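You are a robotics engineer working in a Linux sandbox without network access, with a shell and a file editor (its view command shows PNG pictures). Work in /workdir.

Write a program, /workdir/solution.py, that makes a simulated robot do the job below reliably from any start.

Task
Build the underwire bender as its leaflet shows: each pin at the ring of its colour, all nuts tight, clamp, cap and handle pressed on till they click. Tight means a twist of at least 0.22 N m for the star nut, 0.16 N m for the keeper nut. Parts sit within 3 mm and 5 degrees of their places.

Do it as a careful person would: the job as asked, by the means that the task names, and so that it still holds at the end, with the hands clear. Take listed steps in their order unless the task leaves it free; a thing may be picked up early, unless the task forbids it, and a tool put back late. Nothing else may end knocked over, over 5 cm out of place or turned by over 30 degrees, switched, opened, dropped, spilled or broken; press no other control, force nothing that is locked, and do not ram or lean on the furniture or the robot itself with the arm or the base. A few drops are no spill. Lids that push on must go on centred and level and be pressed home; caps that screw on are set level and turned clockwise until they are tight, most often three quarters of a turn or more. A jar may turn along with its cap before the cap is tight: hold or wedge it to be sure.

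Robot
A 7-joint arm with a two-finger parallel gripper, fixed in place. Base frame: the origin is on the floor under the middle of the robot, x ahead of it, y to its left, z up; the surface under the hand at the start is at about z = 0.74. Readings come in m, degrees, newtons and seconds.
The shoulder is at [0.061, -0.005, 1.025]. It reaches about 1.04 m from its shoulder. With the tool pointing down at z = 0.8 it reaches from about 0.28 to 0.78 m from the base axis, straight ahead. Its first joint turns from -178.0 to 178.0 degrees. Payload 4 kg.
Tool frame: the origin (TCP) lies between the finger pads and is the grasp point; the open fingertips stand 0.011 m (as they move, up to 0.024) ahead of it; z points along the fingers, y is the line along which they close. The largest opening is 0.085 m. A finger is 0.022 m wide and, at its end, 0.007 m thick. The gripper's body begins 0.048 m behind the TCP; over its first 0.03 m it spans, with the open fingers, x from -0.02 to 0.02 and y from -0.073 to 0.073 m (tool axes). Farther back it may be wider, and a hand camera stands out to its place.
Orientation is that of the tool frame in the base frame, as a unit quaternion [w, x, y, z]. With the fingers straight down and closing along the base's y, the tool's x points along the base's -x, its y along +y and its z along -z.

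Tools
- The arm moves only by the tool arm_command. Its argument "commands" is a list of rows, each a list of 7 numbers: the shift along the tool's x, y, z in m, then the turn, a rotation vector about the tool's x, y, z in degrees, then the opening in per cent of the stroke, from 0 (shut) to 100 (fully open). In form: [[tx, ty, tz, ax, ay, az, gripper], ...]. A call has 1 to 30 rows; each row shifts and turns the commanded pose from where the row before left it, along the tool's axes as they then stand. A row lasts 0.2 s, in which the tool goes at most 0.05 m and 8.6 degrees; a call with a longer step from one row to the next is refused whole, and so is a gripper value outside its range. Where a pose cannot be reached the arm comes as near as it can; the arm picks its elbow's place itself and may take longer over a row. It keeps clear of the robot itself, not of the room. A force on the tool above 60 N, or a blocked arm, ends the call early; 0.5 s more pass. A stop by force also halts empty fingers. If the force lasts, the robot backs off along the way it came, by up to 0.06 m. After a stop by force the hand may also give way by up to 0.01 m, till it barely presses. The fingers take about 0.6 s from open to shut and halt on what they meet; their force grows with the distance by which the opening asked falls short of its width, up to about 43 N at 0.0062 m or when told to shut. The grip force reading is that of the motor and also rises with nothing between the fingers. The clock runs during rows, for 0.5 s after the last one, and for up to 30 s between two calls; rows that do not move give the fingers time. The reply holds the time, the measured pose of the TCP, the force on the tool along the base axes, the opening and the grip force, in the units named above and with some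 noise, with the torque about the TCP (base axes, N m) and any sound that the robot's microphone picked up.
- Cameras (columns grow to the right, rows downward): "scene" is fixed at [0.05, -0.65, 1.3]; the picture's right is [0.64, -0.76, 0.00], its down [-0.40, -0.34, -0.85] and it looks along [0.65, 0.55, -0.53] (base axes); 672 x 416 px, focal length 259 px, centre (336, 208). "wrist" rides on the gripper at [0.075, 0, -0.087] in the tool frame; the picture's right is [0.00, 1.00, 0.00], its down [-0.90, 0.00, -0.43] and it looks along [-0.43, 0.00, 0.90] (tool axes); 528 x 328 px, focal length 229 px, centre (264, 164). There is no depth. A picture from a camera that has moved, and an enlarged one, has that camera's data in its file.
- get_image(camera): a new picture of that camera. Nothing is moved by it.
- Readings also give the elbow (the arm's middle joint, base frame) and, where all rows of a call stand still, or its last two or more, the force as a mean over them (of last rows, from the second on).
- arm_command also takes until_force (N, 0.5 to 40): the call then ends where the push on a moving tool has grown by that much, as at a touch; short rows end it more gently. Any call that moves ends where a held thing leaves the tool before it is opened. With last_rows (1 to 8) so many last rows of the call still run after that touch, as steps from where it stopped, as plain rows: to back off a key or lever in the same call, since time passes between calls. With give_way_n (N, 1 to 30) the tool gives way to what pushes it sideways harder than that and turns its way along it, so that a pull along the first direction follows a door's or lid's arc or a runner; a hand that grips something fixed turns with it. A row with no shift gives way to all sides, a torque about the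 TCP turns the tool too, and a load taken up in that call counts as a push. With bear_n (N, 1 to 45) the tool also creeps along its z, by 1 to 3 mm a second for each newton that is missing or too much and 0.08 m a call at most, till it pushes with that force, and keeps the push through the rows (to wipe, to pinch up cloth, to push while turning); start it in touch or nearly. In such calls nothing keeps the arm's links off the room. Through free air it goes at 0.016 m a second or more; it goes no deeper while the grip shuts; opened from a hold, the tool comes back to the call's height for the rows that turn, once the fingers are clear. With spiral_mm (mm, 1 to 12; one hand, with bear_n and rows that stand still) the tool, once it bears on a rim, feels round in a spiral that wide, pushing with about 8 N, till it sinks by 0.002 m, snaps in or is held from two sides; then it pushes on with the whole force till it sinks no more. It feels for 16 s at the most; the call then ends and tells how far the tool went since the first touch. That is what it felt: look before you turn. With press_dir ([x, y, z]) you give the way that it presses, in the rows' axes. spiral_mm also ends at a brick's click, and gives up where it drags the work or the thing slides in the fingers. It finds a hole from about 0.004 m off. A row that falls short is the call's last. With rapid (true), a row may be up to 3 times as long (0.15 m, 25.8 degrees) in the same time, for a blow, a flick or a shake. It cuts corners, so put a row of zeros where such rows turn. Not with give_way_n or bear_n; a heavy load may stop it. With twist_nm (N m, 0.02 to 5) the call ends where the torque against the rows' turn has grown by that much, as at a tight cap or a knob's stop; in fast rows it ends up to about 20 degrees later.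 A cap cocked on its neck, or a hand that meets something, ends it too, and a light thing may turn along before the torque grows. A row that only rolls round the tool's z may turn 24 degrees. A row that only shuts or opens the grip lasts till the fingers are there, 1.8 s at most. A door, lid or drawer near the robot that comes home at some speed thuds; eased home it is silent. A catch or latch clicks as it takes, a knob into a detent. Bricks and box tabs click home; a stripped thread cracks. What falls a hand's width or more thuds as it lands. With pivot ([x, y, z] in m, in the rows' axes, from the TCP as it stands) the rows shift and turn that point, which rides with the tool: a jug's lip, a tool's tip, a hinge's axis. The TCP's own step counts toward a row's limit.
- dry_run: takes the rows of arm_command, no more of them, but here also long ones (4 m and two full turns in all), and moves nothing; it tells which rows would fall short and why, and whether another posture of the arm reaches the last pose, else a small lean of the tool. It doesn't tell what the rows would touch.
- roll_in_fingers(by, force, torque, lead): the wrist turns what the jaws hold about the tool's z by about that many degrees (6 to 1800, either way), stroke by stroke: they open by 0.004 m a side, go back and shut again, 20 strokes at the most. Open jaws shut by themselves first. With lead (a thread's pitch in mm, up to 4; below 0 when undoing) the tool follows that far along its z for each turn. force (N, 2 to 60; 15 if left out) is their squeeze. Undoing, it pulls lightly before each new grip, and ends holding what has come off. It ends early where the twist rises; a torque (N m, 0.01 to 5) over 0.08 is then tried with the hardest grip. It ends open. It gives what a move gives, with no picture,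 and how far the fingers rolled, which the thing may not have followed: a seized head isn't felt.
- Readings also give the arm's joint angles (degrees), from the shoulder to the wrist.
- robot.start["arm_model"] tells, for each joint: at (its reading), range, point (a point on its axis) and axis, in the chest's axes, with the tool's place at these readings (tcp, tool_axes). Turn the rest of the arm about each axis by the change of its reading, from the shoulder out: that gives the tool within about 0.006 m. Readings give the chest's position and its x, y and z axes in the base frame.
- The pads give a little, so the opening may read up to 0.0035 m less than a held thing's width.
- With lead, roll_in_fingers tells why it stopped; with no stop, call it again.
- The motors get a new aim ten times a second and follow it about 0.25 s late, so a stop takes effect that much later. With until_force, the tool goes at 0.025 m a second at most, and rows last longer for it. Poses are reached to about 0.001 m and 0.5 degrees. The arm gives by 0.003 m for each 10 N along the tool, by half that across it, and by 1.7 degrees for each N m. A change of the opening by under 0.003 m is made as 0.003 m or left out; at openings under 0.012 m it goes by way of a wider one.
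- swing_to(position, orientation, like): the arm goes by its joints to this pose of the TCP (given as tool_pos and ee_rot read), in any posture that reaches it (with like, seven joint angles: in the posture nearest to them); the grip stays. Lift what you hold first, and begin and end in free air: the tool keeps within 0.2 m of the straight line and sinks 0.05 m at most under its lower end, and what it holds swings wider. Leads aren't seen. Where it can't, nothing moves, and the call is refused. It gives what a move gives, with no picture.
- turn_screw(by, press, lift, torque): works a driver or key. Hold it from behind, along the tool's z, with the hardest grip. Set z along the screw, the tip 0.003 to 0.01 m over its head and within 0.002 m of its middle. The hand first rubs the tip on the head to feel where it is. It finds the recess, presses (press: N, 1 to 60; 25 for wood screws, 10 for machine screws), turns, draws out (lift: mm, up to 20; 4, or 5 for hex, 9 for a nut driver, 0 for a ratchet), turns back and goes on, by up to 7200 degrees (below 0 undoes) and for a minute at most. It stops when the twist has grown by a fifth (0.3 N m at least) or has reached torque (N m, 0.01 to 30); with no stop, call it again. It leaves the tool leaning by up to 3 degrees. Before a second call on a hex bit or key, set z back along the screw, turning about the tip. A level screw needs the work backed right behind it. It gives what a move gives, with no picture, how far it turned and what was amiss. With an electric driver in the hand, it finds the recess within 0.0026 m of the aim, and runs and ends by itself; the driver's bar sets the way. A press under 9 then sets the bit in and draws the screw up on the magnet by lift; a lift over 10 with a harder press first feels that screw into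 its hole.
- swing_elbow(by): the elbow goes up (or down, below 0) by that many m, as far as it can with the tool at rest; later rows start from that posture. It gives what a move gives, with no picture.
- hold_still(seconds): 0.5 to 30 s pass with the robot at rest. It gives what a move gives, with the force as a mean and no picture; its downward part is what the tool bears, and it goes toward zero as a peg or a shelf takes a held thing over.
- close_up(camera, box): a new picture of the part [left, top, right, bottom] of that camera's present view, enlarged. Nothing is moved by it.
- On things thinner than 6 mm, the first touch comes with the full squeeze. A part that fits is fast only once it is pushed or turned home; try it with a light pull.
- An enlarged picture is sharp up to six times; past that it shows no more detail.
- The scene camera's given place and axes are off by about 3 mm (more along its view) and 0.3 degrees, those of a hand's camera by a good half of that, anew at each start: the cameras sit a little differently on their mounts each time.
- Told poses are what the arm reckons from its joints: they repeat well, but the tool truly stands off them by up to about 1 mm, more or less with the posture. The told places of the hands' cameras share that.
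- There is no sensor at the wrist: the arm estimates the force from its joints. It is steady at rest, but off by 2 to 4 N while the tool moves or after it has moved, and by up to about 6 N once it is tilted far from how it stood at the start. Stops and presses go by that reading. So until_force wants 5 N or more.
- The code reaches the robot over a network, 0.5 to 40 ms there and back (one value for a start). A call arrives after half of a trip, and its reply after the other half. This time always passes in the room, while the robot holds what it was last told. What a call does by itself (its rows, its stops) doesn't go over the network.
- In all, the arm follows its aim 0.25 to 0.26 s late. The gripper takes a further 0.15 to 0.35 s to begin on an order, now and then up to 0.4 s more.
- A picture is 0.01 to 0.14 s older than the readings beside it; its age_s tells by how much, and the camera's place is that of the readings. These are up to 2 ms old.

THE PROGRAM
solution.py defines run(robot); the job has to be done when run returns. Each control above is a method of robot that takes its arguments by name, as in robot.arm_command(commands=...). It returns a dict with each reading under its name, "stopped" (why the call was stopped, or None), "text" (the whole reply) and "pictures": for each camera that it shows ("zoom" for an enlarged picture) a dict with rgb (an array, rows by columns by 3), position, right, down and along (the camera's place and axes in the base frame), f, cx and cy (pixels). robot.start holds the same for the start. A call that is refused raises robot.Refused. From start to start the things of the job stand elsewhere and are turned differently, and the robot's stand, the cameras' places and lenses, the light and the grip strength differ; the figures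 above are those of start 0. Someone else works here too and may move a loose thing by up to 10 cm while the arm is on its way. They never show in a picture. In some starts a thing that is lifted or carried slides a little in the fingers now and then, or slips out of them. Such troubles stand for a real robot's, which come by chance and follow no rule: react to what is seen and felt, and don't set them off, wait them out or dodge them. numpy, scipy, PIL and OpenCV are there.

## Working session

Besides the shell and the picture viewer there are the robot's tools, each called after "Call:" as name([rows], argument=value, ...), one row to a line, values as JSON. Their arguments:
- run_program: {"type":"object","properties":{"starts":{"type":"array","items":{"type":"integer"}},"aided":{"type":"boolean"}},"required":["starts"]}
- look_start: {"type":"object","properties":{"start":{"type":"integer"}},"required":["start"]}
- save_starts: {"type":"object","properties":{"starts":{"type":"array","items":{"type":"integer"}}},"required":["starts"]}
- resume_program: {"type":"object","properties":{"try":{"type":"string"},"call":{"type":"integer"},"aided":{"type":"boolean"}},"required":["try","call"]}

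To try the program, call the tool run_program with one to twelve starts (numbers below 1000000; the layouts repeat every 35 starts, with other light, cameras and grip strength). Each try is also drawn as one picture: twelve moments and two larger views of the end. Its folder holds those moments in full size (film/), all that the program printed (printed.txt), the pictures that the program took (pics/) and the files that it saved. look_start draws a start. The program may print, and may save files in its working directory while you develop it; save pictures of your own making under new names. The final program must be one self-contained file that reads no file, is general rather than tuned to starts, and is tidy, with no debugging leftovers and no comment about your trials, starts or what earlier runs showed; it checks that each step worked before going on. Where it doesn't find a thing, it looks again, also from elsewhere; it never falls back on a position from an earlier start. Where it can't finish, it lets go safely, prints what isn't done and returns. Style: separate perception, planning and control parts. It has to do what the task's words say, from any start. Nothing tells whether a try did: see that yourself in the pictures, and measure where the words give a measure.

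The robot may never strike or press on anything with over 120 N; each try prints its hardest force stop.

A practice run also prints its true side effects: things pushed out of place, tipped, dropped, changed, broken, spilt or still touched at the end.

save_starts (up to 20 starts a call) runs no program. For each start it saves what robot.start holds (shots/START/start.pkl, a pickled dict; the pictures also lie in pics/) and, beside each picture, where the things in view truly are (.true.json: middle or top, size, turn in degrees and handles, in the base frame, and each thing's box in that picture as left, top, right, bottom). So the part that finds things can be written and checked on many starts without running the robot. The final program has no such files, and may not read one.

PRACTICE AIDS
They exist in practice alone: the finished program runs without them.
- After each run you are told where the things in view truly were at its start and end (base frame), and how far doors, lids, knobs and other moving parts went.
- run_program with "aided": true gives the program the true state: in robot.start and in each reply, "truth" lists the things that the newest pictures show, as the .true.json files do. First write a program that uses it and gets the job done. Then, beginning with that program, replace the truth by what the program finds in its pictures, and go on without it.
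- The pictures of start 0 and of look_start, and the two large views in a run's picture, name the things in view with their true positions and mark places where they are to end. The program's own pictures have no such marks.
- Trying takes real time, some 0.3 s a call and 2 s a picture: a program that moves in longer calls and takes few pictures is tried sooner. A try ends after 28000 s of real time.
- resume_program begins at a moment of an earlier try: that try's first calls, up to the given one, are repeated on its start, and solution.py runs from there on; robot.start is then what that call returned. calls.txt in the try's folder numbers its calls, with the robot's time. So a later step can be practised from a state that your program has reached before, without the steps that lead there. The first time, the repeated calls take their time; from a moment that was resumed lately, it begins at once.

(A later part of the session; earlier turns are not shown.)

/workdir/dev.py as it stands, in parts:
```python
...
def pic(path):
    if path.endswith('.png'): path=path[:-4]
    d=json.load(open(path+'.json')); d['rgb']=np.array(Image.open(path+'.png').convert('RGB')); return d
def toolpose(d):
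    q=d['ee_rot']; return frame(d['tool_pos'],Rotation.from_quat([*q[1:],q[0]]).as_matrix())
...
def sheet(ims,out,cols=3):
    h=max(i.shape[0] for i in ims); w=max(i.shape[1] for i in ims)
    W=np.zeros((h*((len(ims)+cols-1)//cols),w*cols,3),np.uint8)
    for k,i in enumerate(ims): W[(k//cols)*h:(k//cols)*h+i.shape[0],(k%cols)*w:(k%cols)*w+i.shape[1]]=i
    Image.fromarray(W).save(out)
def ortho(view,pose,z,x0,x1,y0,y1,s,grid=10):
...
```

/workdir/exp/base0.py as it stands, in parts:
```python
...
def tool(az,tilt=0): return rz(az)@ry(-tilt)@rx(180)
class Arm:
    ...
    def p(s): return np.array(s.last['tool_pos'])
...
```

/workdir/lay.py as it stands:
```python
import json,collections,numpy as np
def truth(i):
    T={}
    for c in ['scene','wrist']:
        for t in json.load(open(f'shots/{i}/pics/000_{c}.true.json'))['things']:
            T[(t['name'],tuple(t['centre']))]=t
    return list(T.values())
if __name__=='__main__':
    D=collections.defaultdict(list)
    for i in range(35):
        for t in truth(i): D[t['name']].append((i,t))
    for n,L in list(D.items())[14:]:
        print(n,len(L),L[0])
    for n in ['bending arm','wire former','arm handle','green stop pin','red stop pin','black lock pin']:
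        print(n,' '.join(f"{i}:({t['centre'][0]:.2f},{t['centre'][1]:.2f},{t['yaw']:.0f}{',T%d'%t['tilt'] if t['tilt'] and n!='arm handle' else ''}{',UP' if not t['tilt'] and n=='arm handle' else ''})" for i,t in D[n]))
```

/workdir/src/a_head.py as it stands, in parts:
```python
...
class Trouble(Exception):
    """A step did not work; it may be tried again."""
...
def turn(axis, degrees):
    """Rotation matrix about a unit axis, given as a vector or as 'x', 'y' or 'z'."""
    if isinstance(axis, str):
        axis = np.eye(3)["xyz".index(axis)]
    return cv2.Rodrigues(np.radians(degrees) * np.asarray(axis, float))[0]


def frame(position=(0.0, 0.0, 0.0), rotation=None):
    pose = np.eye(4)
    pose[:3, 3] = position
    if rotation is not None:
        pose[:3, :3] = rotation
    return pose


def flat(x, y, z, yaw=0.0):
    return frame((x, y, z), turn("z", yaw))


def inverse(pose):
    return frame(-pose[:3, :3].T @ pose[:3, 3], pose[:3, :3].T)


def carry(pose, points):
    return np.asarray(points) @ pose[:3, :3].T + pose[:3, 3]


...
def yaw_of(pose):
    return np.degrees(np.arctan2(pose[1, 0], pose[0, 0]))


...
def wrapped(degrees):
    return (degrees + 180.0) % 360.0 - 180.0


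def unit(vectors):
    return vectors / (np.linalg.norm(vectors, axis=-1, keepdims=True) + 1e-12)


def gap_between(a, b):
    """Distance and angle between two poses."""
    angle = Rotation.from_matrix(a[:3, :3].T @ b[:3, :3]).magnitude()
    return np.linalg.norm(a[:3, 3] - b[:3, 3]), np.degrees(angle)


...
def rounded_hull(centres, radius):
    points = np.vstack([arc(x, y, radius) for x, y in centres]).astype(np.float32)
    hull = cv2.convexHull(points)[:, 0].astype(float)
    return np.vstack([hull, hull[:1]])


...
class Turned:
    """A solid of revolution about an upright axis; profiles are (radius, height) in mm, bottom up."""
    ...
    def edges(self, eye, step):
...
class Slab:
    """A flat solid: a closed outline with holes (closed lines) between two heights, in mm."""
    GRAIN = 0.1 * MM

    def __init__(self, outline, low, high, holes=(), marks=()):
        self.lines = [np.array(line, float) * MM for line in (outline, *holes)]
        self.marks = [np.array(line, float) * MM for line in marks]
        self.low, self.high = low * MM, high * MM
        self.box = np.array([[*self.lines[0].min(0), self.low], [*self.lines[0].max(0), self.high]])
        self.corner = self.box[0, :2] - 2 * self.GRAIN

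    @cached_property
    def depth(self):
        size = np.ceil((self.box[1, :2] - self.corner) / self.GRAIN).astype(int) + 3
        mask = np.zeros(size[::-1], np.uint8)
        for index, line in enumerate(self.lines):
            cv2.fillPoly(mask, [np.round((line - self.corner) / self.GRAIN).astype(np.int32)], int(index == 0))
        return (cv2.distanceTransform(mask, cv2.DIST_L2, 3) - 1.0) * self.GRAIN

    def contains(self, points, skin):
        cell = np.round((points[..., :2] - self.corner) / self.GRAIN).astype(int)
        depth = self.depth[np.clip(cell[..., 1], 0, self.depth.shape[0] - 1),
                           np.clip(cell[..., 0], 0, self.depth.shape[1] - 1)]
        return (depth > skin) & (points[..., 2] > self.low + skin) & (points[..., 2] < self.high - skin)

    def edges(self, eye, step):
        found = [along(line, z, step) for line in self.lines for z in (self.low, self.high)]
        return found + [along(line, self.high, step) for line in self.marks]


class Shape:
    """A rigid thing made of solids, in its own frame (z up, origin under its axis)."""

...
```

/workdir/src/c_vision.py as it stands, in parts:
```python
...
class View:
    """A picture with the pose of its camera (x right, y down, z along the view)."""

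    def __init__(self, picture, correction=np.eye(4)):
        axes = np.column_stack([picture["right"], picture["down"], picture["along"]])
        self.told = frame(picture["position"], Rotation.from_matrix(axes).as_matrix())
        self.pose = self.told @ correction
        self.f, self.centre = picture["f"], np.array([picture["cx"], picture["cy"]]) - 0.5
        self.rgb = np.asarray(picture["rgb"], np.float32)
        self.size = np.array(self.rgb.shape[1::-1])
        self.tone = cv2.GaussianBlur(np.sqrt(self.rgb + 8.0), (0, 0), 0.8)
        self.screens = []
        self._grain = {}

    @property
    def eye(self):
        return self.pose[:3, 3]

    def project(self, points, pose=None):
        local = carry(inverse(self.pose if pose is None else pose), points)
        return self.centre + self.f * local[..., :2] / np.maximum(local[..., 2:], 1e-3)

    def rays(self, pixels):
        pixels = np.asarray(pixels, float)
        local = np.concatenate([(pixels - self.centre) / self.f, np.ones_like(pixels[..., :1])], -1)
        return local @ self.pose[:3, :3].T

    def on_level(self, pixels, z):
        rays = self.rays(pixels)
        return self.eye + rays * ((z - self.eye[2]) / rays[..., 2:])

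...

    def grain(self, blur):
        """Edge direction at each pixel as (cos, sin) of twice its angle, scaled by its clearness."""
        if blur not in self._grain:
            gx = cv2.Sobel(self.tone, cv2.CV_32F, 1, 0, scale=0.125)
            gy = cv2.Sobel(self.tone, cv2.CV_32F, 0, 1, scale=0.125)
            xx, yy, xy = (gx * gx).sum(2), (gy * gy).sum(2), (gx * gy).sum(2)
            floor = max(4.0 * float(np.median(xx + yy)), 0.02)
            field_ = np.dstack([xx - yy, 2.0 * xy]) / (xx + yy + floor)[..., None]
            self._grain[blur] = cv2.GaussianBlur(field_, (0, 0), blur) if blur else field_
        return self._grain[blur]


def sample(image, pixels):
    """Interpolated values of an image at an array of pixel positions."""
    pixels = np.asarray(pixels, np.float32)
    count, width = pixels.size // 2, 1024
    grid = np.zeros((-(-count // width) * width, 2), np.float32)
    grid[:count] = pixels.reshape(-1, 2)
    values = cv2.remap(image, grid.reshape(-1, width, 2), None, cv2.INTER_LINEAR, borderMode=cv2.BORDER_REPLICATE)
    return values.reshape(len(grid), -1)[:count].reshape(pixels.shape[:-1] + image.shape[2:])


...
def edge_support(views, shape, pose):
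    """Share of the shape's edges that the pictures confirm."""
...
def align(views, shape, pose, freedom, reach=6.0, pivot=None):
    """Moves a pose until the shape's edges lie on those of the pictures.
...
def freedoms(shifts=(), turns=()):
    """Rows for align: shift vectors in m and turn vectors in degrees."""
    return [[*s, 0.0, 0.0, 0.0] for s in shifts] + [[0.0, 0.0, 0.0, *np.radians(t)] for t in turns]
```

Call:
run_program(starts=[0])

```text
start 0: the program ran to its end; ended at 72 s after 53 calls; force stops 0; side effects: none; picture: runs/009_start0/film.png
truly, at the start (base frame, m): thrust washer middle [0.404, 0.273, 0.744], turned 179.0 degrees; bending arm middle [0.593, 0.4, 0.757], turned -18.0 degrees; black lock pin middle [0.439, 0.053, 0.766], turned -93.0 degrees; green stop pin middle [0.609, 0.003, 0.78], turned -90.0 degrees; wire former middle [0.692, 0.537, 0.751], turned -14.0 degrees; bending roller middle [0.534, 0.493, 0.747], turned -14.0 degrees; guide roller middle [0.44, -0.046, 0.747], turned -10.0 degrees; guide roller middle [0.478, 0.041, 0.747], turned -73.0 degrees; guide roller middle [0.438, 0.114, 0.747], turned -163.0 degrees; keeper plate middle [0.722, -0.105, 0.744], turned -58.0 degrees; star nut middle [0.534, 0.566, 0.749], turned 176.0 degrees; wire clamp middle [0.458, 0.455, 0.748], turned 13.0 degrees; roller cap middle [0.587, 0.575, 0.746], turned 52.0 degrees; arm handle middle [0.625, -0.05, 0.752], turned 128.0 degrees; keeper nut middle [0.511, -0.132, 0.749], turned 98.0 degrees; keeper nut middle [0.648, -0.138, 0.749], turned -113.0 degrees
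truly, at the end (base frame, m): thrust washer middle [0.404, 0.273, 0.744], turned 179.0 degrees; bending arm middle [0.593, 0.4, 0.757], turned -18.0 degrees; black lock pin middle [0.439, 0.053, 0.766], turned -93.0 degrees; green stop pin middle [0.609, 0.003, 0.78], turned -90.0 degrees; red stop pin middle [0.653, 0.003, 0.78], turned -90.0 degrees; wire former middle [0.692, 0.537, 0.751], turned -14.0 degrees; guide roller middle [0.44, -0.046, 0.747], turned -10.0 degrees; guide roller middle [0.478, 0.041, 0.747], turned -73.0 degrees; guide roller middle [0.438, 0.114, 0.747], turned -163.0 degrees; keeper plate middle [0.722, -0.105, 0.744], turned -58.0 degrees; star nut middle [0.534, 0.566, 0.749], turned 176.0 degrees; wire clamp middle [0.458, 0.455, 0.748], turned 13.0 degrees; arm handle middle [0.625, -0.05, 0.752], turned 128.0 degrees; keeper nut middle [0.511, -0.132, 0.749], turned 98.0 degrees; keeper nut middle [0.648, -0.138, 0.749], turned -113.0 degrees; underwire bender leaflet middle [0.81, 0.199, 0.873], turned -93.0 degrees
swing err [ 0.   0.4 -0.2] [-0.11 -0.02 -0.04] [21.2, 39.5, 1.8, 77.0, -1.2, 63.6, 0.8] None 7.9
x+.3 (0.0 0.0 0.0|0.0 0.0 0.0) (0.0 0.0 0.0|0.0 0.0 0.0) (0.9 -0.4 -0.0|0.0 0.0 0.0) (0.9 -0.3 -0.1|0.0 0.0 0.0) (0.9 -0.4 -0.1|0.0 0.0 0.0) (2.1 0.3 0.2|0.0 0.0 0.0)
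x-.3 (2.1 0.3 0.1|0.0 0.0 0.0) (1.4 0.6 -0.2|0.0 0.0 0.0) (1.1 -0.3 -0.0|0.0 0.0 0.0) (1.1 -0.3 -0.0|0.0 0.0 0.0) (-0.1 0.1 -0.1|0.0 0.0 0.0) (-0.1 0.1 0.0|0.0 0.0 0.0)
y+.6 (0.4 1.0 0.1|0.0 0.0 0.0) (0.4 1.0 0.0|0.0 0.0 0.0) (-0.3 2.3 -0.2|0.0 0.0 0.0) (-0.4 2.3 0.0|0.0 0.0 0.0)
y-1 (0.1 0.9 0.1|0.0 0.0 0.0) (-0.1 0.3 0.2|0.0 0.0 0.0) (-0.1 0.3 0.0|0.0 0.0 0.0) (0.2 -1.3 0.4|0.0 0.0 0.0)
x+2 (2.0 -1.9 0.3|0.0 0.0 0.0) (3.9 -1.4 0.2|0.0 0.0 0.0)
x-2 (1.7 -1.8 0.1|0.0 0.0 0.0) (-0.2 -1.1 -0.1|0.0 0.0 0.0)
z+3 (0.0 -1.0 3.1|0.0 0.0 0.0) (-0.2 -1.0 5.9|0.0 0.0 0.0) (-0.3 -1.1 9.0|0.0 0.0 0.0)
z-3x3 (-0.3 -1.1 0.2|0.0 0.0 0.0) (0.2 -1.2 -8.9|0.0 0.0 0.0) (0.0 -1.2 -18.3|0.0 0.0 0.0)
z+3x3 (0.0 -1.2 -9.3|0.0 0.0 0.0) (-0.4 -1.8 0.4|0.0 -0.1 -0.0) (-0.4 -1.5 9.0|0.0 0.0 0.0)
b+.3 (-0.5 -1.5 8.8|0.2 0.4 0.1) (-0.5 -1.6 8.9|0.2 0.4 0.1) (0.3 -1.6 8.8|0.4 0.9 0.0) (0.3 -1.7 8.7|-0.1 1.1 0.0)
c+.3 (0.3 -1.6 8.8|-0.1 1.1 0.0) (0.3 -1.7 8.8|-0.1 1.1 0.5) (0.3 -1.7 8.8|-0.1 1.1 1.0) (0.3 -1.7 8.8|-0.1 1.1 1.0)
zero (0.3 -1.7 8.8|-0.1 1.1 1.0) (0.3 -1.7 8.8|-0.1 1.1 1.0)
updown (0.1 -1.7 8.9|-0.1 1.1 1.0) (-0.1 -1.7 9.2|-0.1 1.1 1.0) (-0.1 -1.7 8.8|-0.1 1.1 1.0) (0.0 -1.6 9.3|-0.1 1.1 1.0)
x+.3 updown (0.0 -1.6 9.2|-0.1 1.1 1.0) (0.7 -1.9 8.9|-0.1 1.1 1.0) (0.6 -1.5 8.9|-0.1 1.1 1.0) (1.2 -1.5 9.1|-0.1 1.1 1.0)
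```

```bash
cd /workdir; cat > exp/m8.py <<'EOF'
import sys; sys.path.insert(0,'/workdir')
from dev import *
from lay import truth
ims=[]
d=pic('runs/008_start0/hand130'); T=toolpose(d)
ims.append(ortho(View(d),T@frame(rotation=turn('x',-90)),0,-130,130,-40,230,2.4,20))
d=pic('runs/008_start0/hand40'); T=toolpose(d)
ims.append(ortho(View(d),T@frame(rotation=turn('z',90)@turn('x',-90)),0,-130,130,-40,230,2.4,20))
d=pic('runs/008_start0/fing50'); T=toolpose(d)
ims.append(ortho(View(d),T@frame((0.011,0,0),rotation=turn('z',90)@turn('x',-90)),0,0,62,-32,32,10,5))
sheet(ims,'v/a.png',3)
import collections
L=collections.defaultdict(list)
for i in range(35):
    T=truth(i); g=[t for t in T if t['name']=='green stop pin']
    if not g: continue
    g=g[0]; G=flat(*g['centre'][:2],0,g['yaw'])@flat(-0.189,-0.0395,0)
    for t in T:
        if 'size' in t and 'plug' not in t['name']: L[t['name']].append(carry(inverse(G),t['centre'])[:2])
for k,v in L.items(): print(k,np.round(np.min(v,0)*1e3),np.round(np.max(v,0)*1e3))
EOF
python3 exp/m8.py
```

```text
thrust washer [-416. -166.] [140. 174.]
bending arm [-342. -172.] [125. 147.]
black lock pin [  62. -166.] [242. 102.]
green stop pin [189.  39.] [189.  39.]
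wire former [-354. -157.] [-100.  218.]
bending roller [-446. -172.] [-30. 136.]
guide roller [-134. -191.] [409. 192.]
keeper plate [ -44. -146.] [374. 250.]
star nut [-376. -154.] [-186.   64.]
wire clamp [-387. -178.] [-147.    5.]
roller cap [-403. -155.] [-194.   67.]
arm handle [145. -32.] [355. 236.]
keeper nut [ 121. -150.] [386. 148.]
red stop pin [189.  83.] [189.  84.]
```

View /workdir/v/a.png

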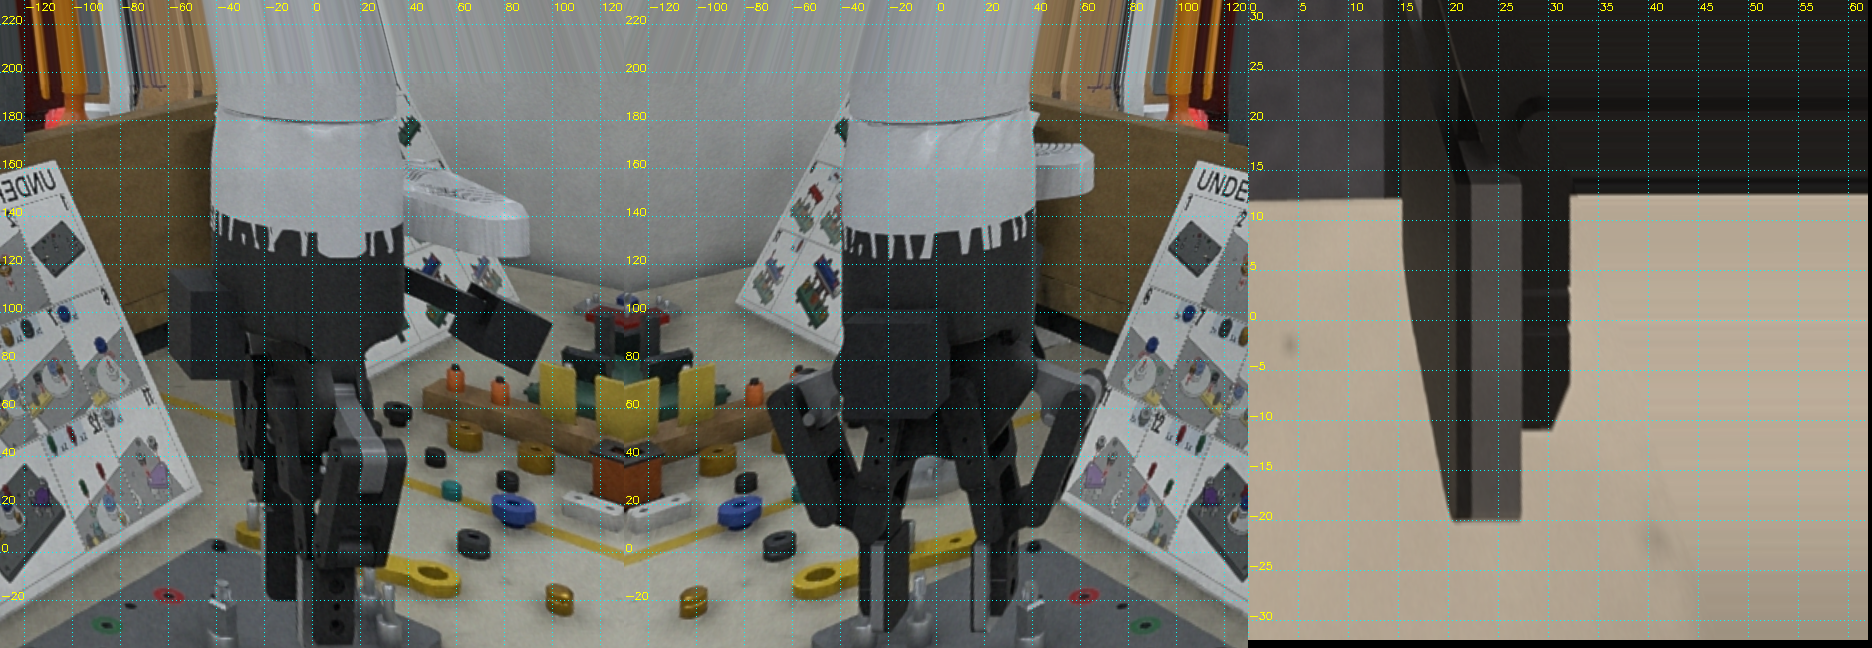

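```bash
cd /workdir; cat > src/b_kit.py <<'EOF'

# ======================================================================== the kit and the hand

def closed(*pieces):
    line = np.vstack(pieces)
    return np.vstack([line, line[:1]])


def rectangle(x0, x1, y0, y1):
    return closed([(x1, y1), (x0, y1), (x0, y0), (x1, y0)])


def block(x0, x1, y0, y1, z0, z1):
    return Slab(rectangle(x0, x1, y0, y1), z0, z1)


def peg(radius, low, high, at=(0.0, 0.0)):
    return Turned([(radius, low), (radius, high - 1.5), (radius - 1.0, high)], at=at,
                  rims=[(radius, low), (radius - 1.0, high)])


# The base plate's frame: origin on its top at the centre post, x toward the lock hole, y toward the leaflet.
PLATE_THICKNESS = 16.0 * MM
STOP_HOLES = [(78.0 * np.cos(a), 78.0 * np.sin(a)) for a in np.radians([45.0, 70.0, 95.0, 120.0, 145.0])]
LOCK_HOLE = (97.0, 0.0)
STUDS = [(-124.0, -39.0), (-74.0, -39.0), (-99.0, -65.0)]
ROLLER_PEG, HANDLE_PEG, CLAMP_PEG = (63.0, 0.0), (131.0, 0.0), (-6.0, -36.0)
RING_RADIUS = 11.0
SQUARE_HOLE = rectangle(-6.8, 6.8, -6.8, 6.8)
KEEPER_HOLES = [(25.0, 0.0), (-25.0, 0.0), (0.0, -26.0)]

PLATE = Shape(
    Slab(rounded_hull([(104, 88), (-134, 88), (-134, -76), (104, -76)], 8.0), -16.0, 0.0,
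         marks=[arc(*hole, 3.9) for hole in (*STOP_HOLES, LOCK_HOLE)] + [arc(*LOCK_HOLE, RING_RADIUS)]),
    Turned([(7.7, 0.0), (7.7, 8.0)], at=(72.3, 0.0)),
    Turned([(9.7, 0.0), (9.7, 18.0)]), block(-6.5, 6.5, -6.5, 6.5, 18.0, 36.6), peg(5.0, 36.6, 50.0),
    *[Turned([(8.0, 0.0), (8.0, 17.0)], at=stud) for stud in STUDS],
    *[peg(4.0, 17.0, top, stud) for stud, top in zip(STUDS, (47.0, 47.0, 41.0))])

ROLLER = Shape(Turned([(12.0, 0.0), (12.0, 13.4), (11.4, 14.0)], [(4.3, 0.0), (4.3, 13.2), (5.1, 14.0)]))
STOP_PIN = Shape(Turned([(3.5, 0.0), (3.5, 7.0)]), Turned([(8.0, 7.0), (8.0, 33.5), (6.8, 35.0)]))
SHAPES = {
    "thrust washer": Shape(Turned([(19.0, 0.0), (19.0, 7.4), (18.4, 8.0)], [(10.3, 0.0), (10.3, 7.2), (11.1, 8.0)])),
    "bending arm": Shape(
        Slab(closed(arc(0.0, 0.0, 19.0, 43.2, 316.8), arc(131.5, 0.0, 13.0, -90.0, 90.0, 12)), 0.0, 9.0,
             [arc(0.0, 0.0, 10.3), arc(*LOCK_HOLE, 4.2)]),
        peg(4.0, 9.0, 33.5, ROLLER_PEG), peg(5.0, 9.0, 31.0, HANDLE_PEG)),
    "black lock pin": Shape(Turned([(4.0, 0.0), (4.0, 30.0)]), Turned([(8.0, 30.0), (8.0, 51.8), (6.8, 53.0)])),
    "wire former": Shape(
        Slab(closed(arc(0.0, 0.0, 50.0, -122.0, 122.0, 64)), 0.0, 10.0, [SQUARE_HOLE]),
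        Slab(arc(0.0, 0.0, 16.0), 10.0, 22.0, [SQUARE_HOLE]), peg(3.0, 10.0, 21.0, CLAMP_PEG)),
    "star nut": Shape(Turned([(11.0, 0.0), (11.0, 7.0)], [(5.3, 0.0), (5.3, 7.0)]),
                      Turned([(16.3, 7.0), (16.3, 18.0)], [(5.3, 7.0), (5.3, 18.0)])),
    "bending roller": ROLLER,
    "wire clamp": Shape(Turned([(9.0, 0.0), (9.0, 14.4), (7.5, 16.0)])),
    "arm handle": Shape(Turned([(11.0, 0.0), (11.0, 21.0), (12.6, 35.0), (12.8, 48.0), (10.8, 57.7), (4.8, 62.0)],
                               rims=[(11.0, 0.0), (11.0, 21.0), (4.8, 62.0)])),
    "roller cap": Shape(Turned([(8.0, 0.0), (8.0, 11.5), (6.5, 13.0)])),
    "guide roller": ROLLER,
    "keeper plate": Shape(Slab(rounded_hull(KEEPER_HOLES, 10.0), 0.0, 8.0, [arc(*hole, 4.3) for hole in KEEPER_HOLES])),
    "keeper nut": Shape(Turned([(7.7, 0.0), (7.7, 6.0)], [(4.3, 0.0), (4.3, 6.0)]),
                        Turned([(11.5, 6.0), (11.5, 18.0)], [(4.3, 6.0), (4.3, 18.0)])),
    "red stop pin": STOP_PIN,
    "green stop pin": STOP_PIN,
}

STROKE = 0.085
PAD_HALF_WIDTH = 0.011
MOUNT = frame((0.075, 0.0, -0.087), turn("z", 90.0) @ turn("x", -25.48))


def fingertip(opening):
    """How far the fingertips stand ahead of the TCP; their linkage swings on an arc."""
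    return np.sqrt(0.0575 ** 2 - (opening / 2.0 - 0.0057) ** 2) - 0.033


def finger_boxes(opening):
    """Pads, their carriers and their links as (x0, x1, y0, y1, z0, z1) in mm, in the tool frame."""
    half, tip = opening / 2.0 / MM, fingertip(opening) / MM
    one = [(-11.0, 11.0, half, half + 7.0, tip - 38.0, tip), (-8.0, 8.0, half + 6.0, half + 13.5, tip - 45.0, tip - 5.0),
           (-20.0, 20.0, half, half + 17.0, tip - 50.0, tip - 37.0), (-20.0, 20.0, half, half + 33.0, -48.0, tip - 43.0)]
    return one + [(x0, x1, -y1, -y0, z0, z1) for x0, x1, y0, y1, z0, z1 in one]


BODY_BOXES = [(-20.0, 20.0, -73.0, 73.0, -80.0, -48.0), (-42.0, 42.0, -42.0, 42.0, -320.0, -72.0),
              (42.0, 100.0, -26.0, 26.0, -122.0, -72.0), (42.0, 92.0, -50.0, 50.0, -168.0, -122.0),
              (-62.0, -42.0, -22.0, 22.0, -118.0, -70.0)]

EOF
cat > src/e_plan.py <<'EOF'

# ======================================================================== planning

def tool_rotation(azimuth, tilt=0.0, roll=0.0):
    """Fingers down with the camera toward the azimuth; a positive tilt leans the fingers that way."""
    return turn("z", azimuth) @ turn("y", -tilt) @ turn("x", 180.0 + roll)


def tool_angles(pose):
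    azimuth, pitch, roll = Rotation.from_matrix(pose[:3, :3] @ turn("x", 180.0)).as_euler("ZYX", degrees=True)
    return np.array([azimuth, -pitch, roll])


class Reach:
    """The arm's kinematics in its elbow-up posture."""

    def __init__(self, start):
        chest = frame(start["chest position"], np.array(start["chest axes"]).T)
        points = carry(chest, start["arm_model"]["point"])
        self.shoulder = np.array([*points[0, :2], points[1, 2]])
        self.upper, self.fore = np.linalg.norm(points[3] - points[1]), np.linalg.norm(points[5] - points[3])
        self.hand = np.linalg.norm(carry(chest, start["arm_model"]["tcp"]) - points[5])

    def bearing(self, point):
        return np.degrees(np.arctan2(point[1] - self.shoulder[1], point[0] - self.shoulder[0]))

    def radius(self, point):
        return np.linalg.norm(np.asarray(point)[..., :2] - self.shoulder[:2], axis=-1)

    def joints(self, poses):
        """Joint angles for an array of tool poses; the elbow's is negative where they are too far."""
        poses = np.asarray(poses)
        wrist = poses[:, :3, 3] - self.hand * poses[:, :3, 2] - self.shoulder
        span, a, b = np.linalg.norm(wrist, axis=1), self.upper, self.fore
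        base = np.arctan2(wrist[:, 1], wrist[:, 0])
        elbow = np.arccos(np.clip((span ** 2 - a * a - b * b) / (2 * a * b), -1.0, 1.0))
        shoulder = np.arccos(wrist[:, 2] / span) - np.arctan2(b * np.sin(elbow), a + b * np.cos(elbow))
        forearm = Rotation.from_euler("ZY", np.column_stack([base, shoulder + elbow])).as_matrix()
        rest = forearm.transpose(0, 2, 1) @ poses[:, :3, :3] @ turn("z", 180.0)
        return np.degrees(np.column_stack([
            base, shoulder, 0.0 * base, np.where(span < a + b, elbow, -1.0), -np.arctan2(rest[:, 1, 2], rest[:, 0, 2]),
            np.arccos(np.clip(rest[:, 2, 2], -1.0, 1.0)), -np.arctan2(rest[:, 2, 1], -rest[:, 2, 0])]))

    def slack(self, poses):
        """Degrees left to the nearest joint limit or singular posture."""
        q = self.joints(poses)
        return np.min([170.0 - np.abs(q[:, 0]), q[:, 3] - 14.0, 141.0 - q[:, 3], 130.0 - np.abs(q[:, 4]),
                       q[:, 5] - 12.0, 114.0 - q[:, 5], 166.0 - np.abs(q[:, 6])], axis=0)

    def blend(self, start, goal, lead=0.0):
        """Poses along a straight line; the wrist turns the way that stays inside its range."""
        ends = [tool_angles(pose) for pose in (start, goal)]
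        bearings = [self.bearing(pose[:3, 3]) for pose in (start, goal)]
        for angles, bearing in zip(ends, bearings):
            angles[0] = bearing + wrapped(angles[0] - bearing)
        count = int(max(np.linalg.norm(goal[:3, 3] - start[:3, 3]) / 0.02, np.linalg.norm(ends[1] - ends[0]) / 4.0)) + 1
        shares = np.arange(1, count + 1) / count
        turned = shares + lead * shares * (1.0 - shares)
        return [frame(start[:3, 3] + s * (goal[:3, 3] - start[:3, 3]), tool_rotation(*(ends[0] + t * (ends[1] - ends[0]))))
                for s, t in zip(shares, turned)]

EOF
cat > src/g_control.py <<'EOF'

# ======================================================================== control

class Arm:
    """The robot's controls, in terms of tool poses in the base frame."""
    ROW_SHIFT, ROW_TURN, ROWS = 0.045, 8.2, 30

    def __init__(self, robot):
        self.robot = robot
        self.mount = MOUNT
        self.opening = STROKE
        self.sounds = []
        self._read(robot.start)
        self.aim = self.pose
        picture = robot.start["pictures"]["wrist"]
        self.focal, self.frame_size = picture["f"], np.array(picture["rgb"].shape[1::-1], float)

    def _read(self, reply):
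        w, x, y, z = reply["ee_rot"]
        self.pose = frame(reply["tool_pos"], Rotation.from_quat([x, y, z, w]).as_matrix())
        self.width, self.force = reply["grip_width"], np.array(reply["force"])
        self.joints, self.stopped, self.reply = reply["joint angles"], reply["stopped"], reply

    def call(self, control, **arguments):
        try:
            reply = getattr(self.robot, control)(**arguments)
        except self.robot.Refused as refusal:
            raise Trouble(f"{control} was refused: {refusal}") from refusal
        if "tool_pos" in reply:
            self._read(reply)
        return reply

    def _row(self, shift=(0.0, 0.0, 0.0), rotation=(0.0, 0.0, 0.0)):
        return [float(value) for value in (*shift, *rotation, 100.0 * self.opening / STROKE)]

    def _rows(self, waypoints, pace):
        """Rows through the waypoints, with the pose that each leads to; short hops are joined."""
        rows, at = [], self.aim
        for index, goal in enumerate(waypoints):
            if len(waypoints) > index + 1 and self._on_the_way(at, goal, waypoints[index + 1], pace):
                continue
            distance, angle = gap_between(at, goal)
            count = max(int(np.ceil(max(distance / pace, angle / self.ROW_TURN))), 1)
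            shift = (goal[:3, 3] - at[:3, 3]) / count
            rotation = Rotation.from_matrix(at[:3, :3].T @ goal[:3, :3]).as_rotvec() / count
            for _ in range(count):
                row = self._row(at[:3, :3].T @ shift, np.degrees(rotation))
                at = frame(at[:3, 3] + shift, at[:3, :3] @ cv2.Rodrigues(rotation)[0])
                rows.append((row, at))
        return rows

    def _on_the_way(self, at, via, goal, pace):
        distance, angle = gap_between(at, goal)
        detour = gap_between(at, via)[0] + gap_between(via, goal)[0] - distance
        return distance < pace and angle < self.ROW_TURN and detour < 0.1 * MM

    def follow(self, waypoints, rest=3, pace=ROW_SHIFT, **options):
        """Moves through the waypoints and rests; tells whether it came to the end of them."""
        rows = self._rows(waypoints, pace)
        rows += [(self._row(), rows[-1][1] if rows else self.aim)] * rest
        for first in range(0, len(rows), self.ROWS):
            batch = rows[first:first + self.ROWS]
            self.call("arm_command", commands=[row for row, _ in batch], **options)
            self.aim = batch[-1][1]
            if self.stopped:
                self.aim = self.pose
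                return False
        return True

    def glide(self, waypoints, rest=3):
        """A move through free air, after which the reckoned aim is trimmed to the readings."""
        if not self.follow(waypoints, rest):
            raise Trouble(f"a free move was stopped: {self.stopped}")
        distance, angle = gap_between(self.aim, self.pose)
        if rest and (distance > 1.2 * MM or angle > 0.8):
            self.aim = self.pose

    def swing(self, pose, joints):
        x, y, z, w = Rotation.from_matrix(pose[:3, :3]).as_quat()
        self.call("swing_to", position=[float(v) for v in pose[:3, 3]], orientation=[float(v) for v in (w, x, y, z)],
                  like=[float(v) for v in joints])
        self.aim = self.pose

    def grip(self, opening):
        self.opening = float(np.clip(opening, 0.0, STROKE))
        self.call("arm_command", commands=[self._row()])

    def look(self, point=None, span=None):
        """A wrist picture; with a point and a span (m), enlarged to show that much around it."""
        zoom, size = 1.0, self.frame_size
        if span is not None:
            local = carry(inverse(self.pose @ self.mount), point)
            zoom = float(np.clip(size[1] * local[2] / (self.focal * span), 1.0, 6.0))
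        if zoom > 1.1:
            half = size / zoom / 2.0
            middle = np.clip(size / 2.0 + self.focal * local[:2] / local[2], half, size - half)
            box = [float(value) for value in (*(middle - half), *(middle + half))]
            picture = self.call("close_up", camera="wrist", box=box)["pictures"]["zoom"]
        else:
            picture = self.call("get_image", camera="wrist")["pictures"]["wrist"]
        return View(picture, self.pose, self.mount, self.width)

EOF
python3 - <<'EOF'
s=open('/workdir/src/c_vision.py').read()
a=s.index("    def __init__(self, picture"); b=s.index("    @property\n    def eye")
s=s[:a]+'''    def __init__(self, picture, tool, mount, opening):
        axes = np.column_stack([picture["right"], picture["down"], picture["along"]])
        self.tool = frame(tool[:3, 3], Rotation.from_matrix(axes).as_matrix() @ MOUNT[:3, :3].T)
        self.pose, self.opening = self.tool @ mount, opening
        self.f, self.centre = picture["f"], np.array([picture["cx"], picture["cy"]]) - 0.5
        self.rgb = np.asarray(picture["rgb"], np.float32)
        self.size = np.array(self.rgb.shape[1::-1])
        self.tone = cv2.GaussianBlur(np.sqrt(self.rgb + 8.0), (0, 0), 0.8)
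        self.screens = [(Shape(*[block(*box) for box in finger_boxes(opening) + BODY_BOXES[:1]]), self.tool)]

'''+s[b:]
a=s.index("    def grain(self, blur)"); b=s.index("def sample(")
s=s[:a]+'''    @cached_property
    def clear(self):
        """1 where the picture shows the room, 0 where it shows the hand."""
        mask = np.ones(self.size[::-1], np.float32)
        for box in finger_boxes(self.opening) + BODY_BOXES[:1]:
            corners = np.array(list(itertools.product(box[:2], box[2:4], box[4:]))) * MM
            pixels = np.clip(self.project(carry(self.tool, corners)), -8000, 8000).astype(np.int32)
            cv2.fillConvexPoly(mask, cv2.convexHull(pixels), 0.0)
        return cv2.erode(mask, np.ones((7, 7), np.uint8))


def grain_of(tone):
    """Edge direction at each pixel as cosine and sine of twice its angle, scaled by its clearness."""
    gx = cv2.Sobel(tone, cv2.CV_32F, 1, 0, scale=0.125)
    gy = cv2.Sobel(tone, cv2.CV_32F, 0, 1, scale=0.125)
    total = np.ones((1, 3), np.float32)
    xx, yy, xy = (cv2.transform(product, total) for product in (gx * gx, gy * gy, gx * gy))
    return np.dstack([xx - yy, 2.0 * xy]) / (xx + yy + 0.04)[..., None]


'''+s[b:]
s+='''
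class Chart:
    """A level map of the bench: its frame lies on the bench top, columns run along x, rows along y."""

    def __init__(self, origin, low, high, cell):
        self.origin, self.low, self.cell = origin, np.array(low, float), cell
        self.size = tuple(int(count) for count in (np.array(high) - low) / cell)

    def cells(self, points):
        return (carry(inverse(self.origin), points)[..., :2] - self.low) / self.cell

    def points(self, cells, level=0.0):
        places = self.low + np.asarray(cells) * self.cell
        return carry(self.origin, np.concatenate([places, np.full_like(places[..., :1], level)], -1))

    def lay(self, view, image, level):
        """An image of a view, drawn on the plane at that height over the bench."""
        plane = np.array([[self.cell, 0, self.low[0]], [0, self.cell, self.low[1]], [0, 0, level], [0, 0, 1]])
        lens = np.array([[view.f, 0, view.centre[0]], [0, view.f, view.centre[1]], [0, 0, 1]])
        homography = lens @ (inverse(view.pose) @ self.origin)[:3] @ plane
        return cv2.warpPerspective(image, homography, self.size, flags=cv2.INTER_LINEAR | cv2.WARP_INVERSE_MAP)

    def trust(self, view, level):
        """How much a view tells about each cell: most where it looks straight down at it."""
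        rows, columns = np.indices(view.clear.shape, np.float32)
        steepness = np.clip(-unit(view.rays(np.dstack([columns, rows])))[..., 2], 0.0, 1.0)
        weight = (view.clear * np.clip(steepness - 0.55, 0.0, 1.0) ** 2).astype(np.float32)
        weight[:2] = weight[-2:] = weight[:, :2] = weight[:, -2:] = 0.0
        return cv2.erode(self.lay(view, weight, level), np.ones((3, 3), np.uint8))

    def grain(self, views, level):
        """Edge directions that the views agree on at that height."""
        total, weights = 0.0, 0.004
        for view in views:
            weight = self.trust(view, level)[..., None]
            total, weights = total + weight * grain_of(self.lay(view, view.tone, level)), weights + weight
        return cv2.GaussianBlur(total / weights, (0, 0), 0.8)


def stencil(points, tangents, cell):
    """Edge points (about the origin) drawn as a filter that answers to matching edge directions."""
    half = int(np.abs(points[:, :2]).max() / cell) + 2
    image = np.zeros((2 * half + 1, 2 * half + 1, 2), np.float32)
    angle = 2.0 * np.arctan2(tangents[:, 1], tangents[:, 0])
    column, row = np.round(points[:, :2] / cell + half).astype(int).T
    np.add.at(image, (row, column), -np.column_stack([np.cos(angle), np.sin(angle)]) / len(points))
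    return image


def answer(image, kernel):
    return cv2.transform(np.dstack([cv2.filter2D(image[..., k], -1, kernel[..., k], borderType=cv2.BORDER_CONSTANT)
                                    for k in range(2)]), np.ones((1, 2), np.float32))


def peaks(score, count, apart):
    """Cells (column, row) of the highest local maxima."""
    top = (score == cv2.dilate(score, np.ones((2 * apart + 1, 2 * apart + 1), np.uint8))) & (score > 0.0)
    rows, columns = np.nonzero(top)
    order = np.argsort(-score[rows, columns])[:count]
    return list(zip(columns[order], rows[order]))


def on_bench(spread, turn_spread=0.0, rise=0.0):
    return freedoms([(spread, 0, 0), (0, spread, 0)] + [(0, 0, rise)] * (rise > 0), [(0, 0, turn_spread)] * (turn_spread > 0))


def find_plate(view, bench_z):
    """The base plate's pose in a wide picture of the bench, with the share of its edges that were seen."""
    middle = view.on_level(view.size * (0.5, 0.35), bench_z)
    chart = Chart(flat(*middle[:2], bench_z), (-0.55, -0.55), (0.55, 0.55), 3.0 * MM)
    grain = cv2.GaussianBlur(chart.grain([view], PLATE_THICKNESS), (0, 0), 0.8)
    points, tangents = PLATE.edges(10.0 * UP, 1.5 * MM)
    top = np.abs(points[:, 2]) < MM
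    guesses = []
    for yaw in range(0, 360, 3):
        rotation = turn("z", yaw)
        score = answer(grain, stencil(points[top] @ rotation.T, tangents[top] @ rotation.T, chart.cell))
        guesses += [(score[row, column], column, row, yaw) for column, row in peaks(score, 2, 15)]
    fits = []
    for _, column, row, yaw in sorted(guesses, reverse=True)[:12]:
        pose = flat(*chart.points((column, row), PLATE_THICKNESS), yaw)
        pose = align([view], PLATE, pose, on_bench(6 * MM, 3.0, 4 * MM), 4.0)
        fits.append((edge_support([view], PLATE, pose), pose))
    return max(fits, key=lambda fit: fit[0], default=(0.0, None))

'''
open('/workdir/src/c_vision.py','w').write(s)
s=open('/workdir/dev.py').read()
s+='''
def view_of(d,mount=MOUNT): return View(d,toolpose(d),mount,d['grip_width'])
'''
open('/workdir/dev.py','w').write(s)
EOF
cat > exp/t1.py <<'EOF'
import sys; sys.path.insert(0,'/workdir')
from dev import *
from lay import truth
for i in range(0,35,2):
    s=pickle.load(open(f'shots/{i}/start.pkl','rb')); v=View(s['pictures']['wrist'],toolpose(s),MOUNT,s['grip_width'])
    t=time.time(); sc,p=find_plate(v,0.74)
    g=[t for t in truth(i) if t['name']=='green stop pin'][0]
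    print(i,round(sc,2),np.round(p[:3,3],3),round(yaw_of(p),1),np.round(carry(inverse(p),g['centre'])*1e3),round(time.time()-t,1))
R=Reach(s); print(R.joints([frame((0.575,0.19,0.93),tool_rotation(80)),frame((0.575,0.19,0.93),tool_rotation(0,25))]).round(1), R.upper,R.fore,R.hand)
print(MOUNT.round(3))
EOF
python3 exp/t1.py
```

```text
0 0.8 [0.57  0.192 0.755] -90.3 [189.  40.  25.] 1.6
2 0.8 [0.668 0.192 0.758] -89.8 [190.  40.  22.] 1.6
4 0.75 [0.62  0.189 0.757] -90.3 [186.  40.  23.] 1.6
6 0.83 [0.618 0.192 0.757] -89.6 [190.  40.  23.] 1.6
8 0.42 [ 0.527 -0.367  0.757] 180.0 [-132. -270.   23.] 1.6
10 0.71 [0.67  0.143 0.756] -89.4 [191.  37.  24.] 1.5
12 0.87 [ 0.4   -0.406  0.753] -134.8 [193.  39.  27.] 1.5
14 0.8 [0.52  0.09  0.755] -89.7 [187.  38.  25.] 1.6
16 0.85 [0.571 0.041 0.759] -89.9 [188.  37.  21.] 1.5
18 0.78 [0.518 0.042 0.757] -89.8 [189.  40.  23.] 1.5
20 0.81 [0.616 0.191 0.755] -89.8 [189.  42.  25.] 1.6
22 0.84 [0.57  0.19  0.754] -89.8 [187.  38.  26.] 1.6
24 0.83 [0.617 0.087 0.756] -89.9 [184.  41.  24.] 1.6
26 0.78 [0.618 0.042 0.756] -90.0 [189.  41.  24.] 1.6
28 0.71 [0.52  0.091 0.754] -89.8 [188.  38.  26.] 1.6
30 0.79 [0.522 0.144 0.754] -89.8 [191.  36.  26.] 1.6
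32 0.83 [0.569 0.092 0.758] -90.1 [189.  40.  22.] 1.6
34 0.73 [0.57  0.191 0.758] -89.8 [188.  38.  22.] 1.5
[[ 20.2  37.7   0.   74.3   0.   68.   59.8]
 [ 26.3  25.5   0.  102.6  21.3  31.  -42.7]] 0.42074325900720033 0.31445484572510574 0.3095002100160837
[[ 0.    -0.903 -0.43   0.075]
 [ 1.     0.     0.     0.   ]
 [ 0.    -0.43   0.903 -0.087]
 [ 0.     0.     0.     1.   ]]
```

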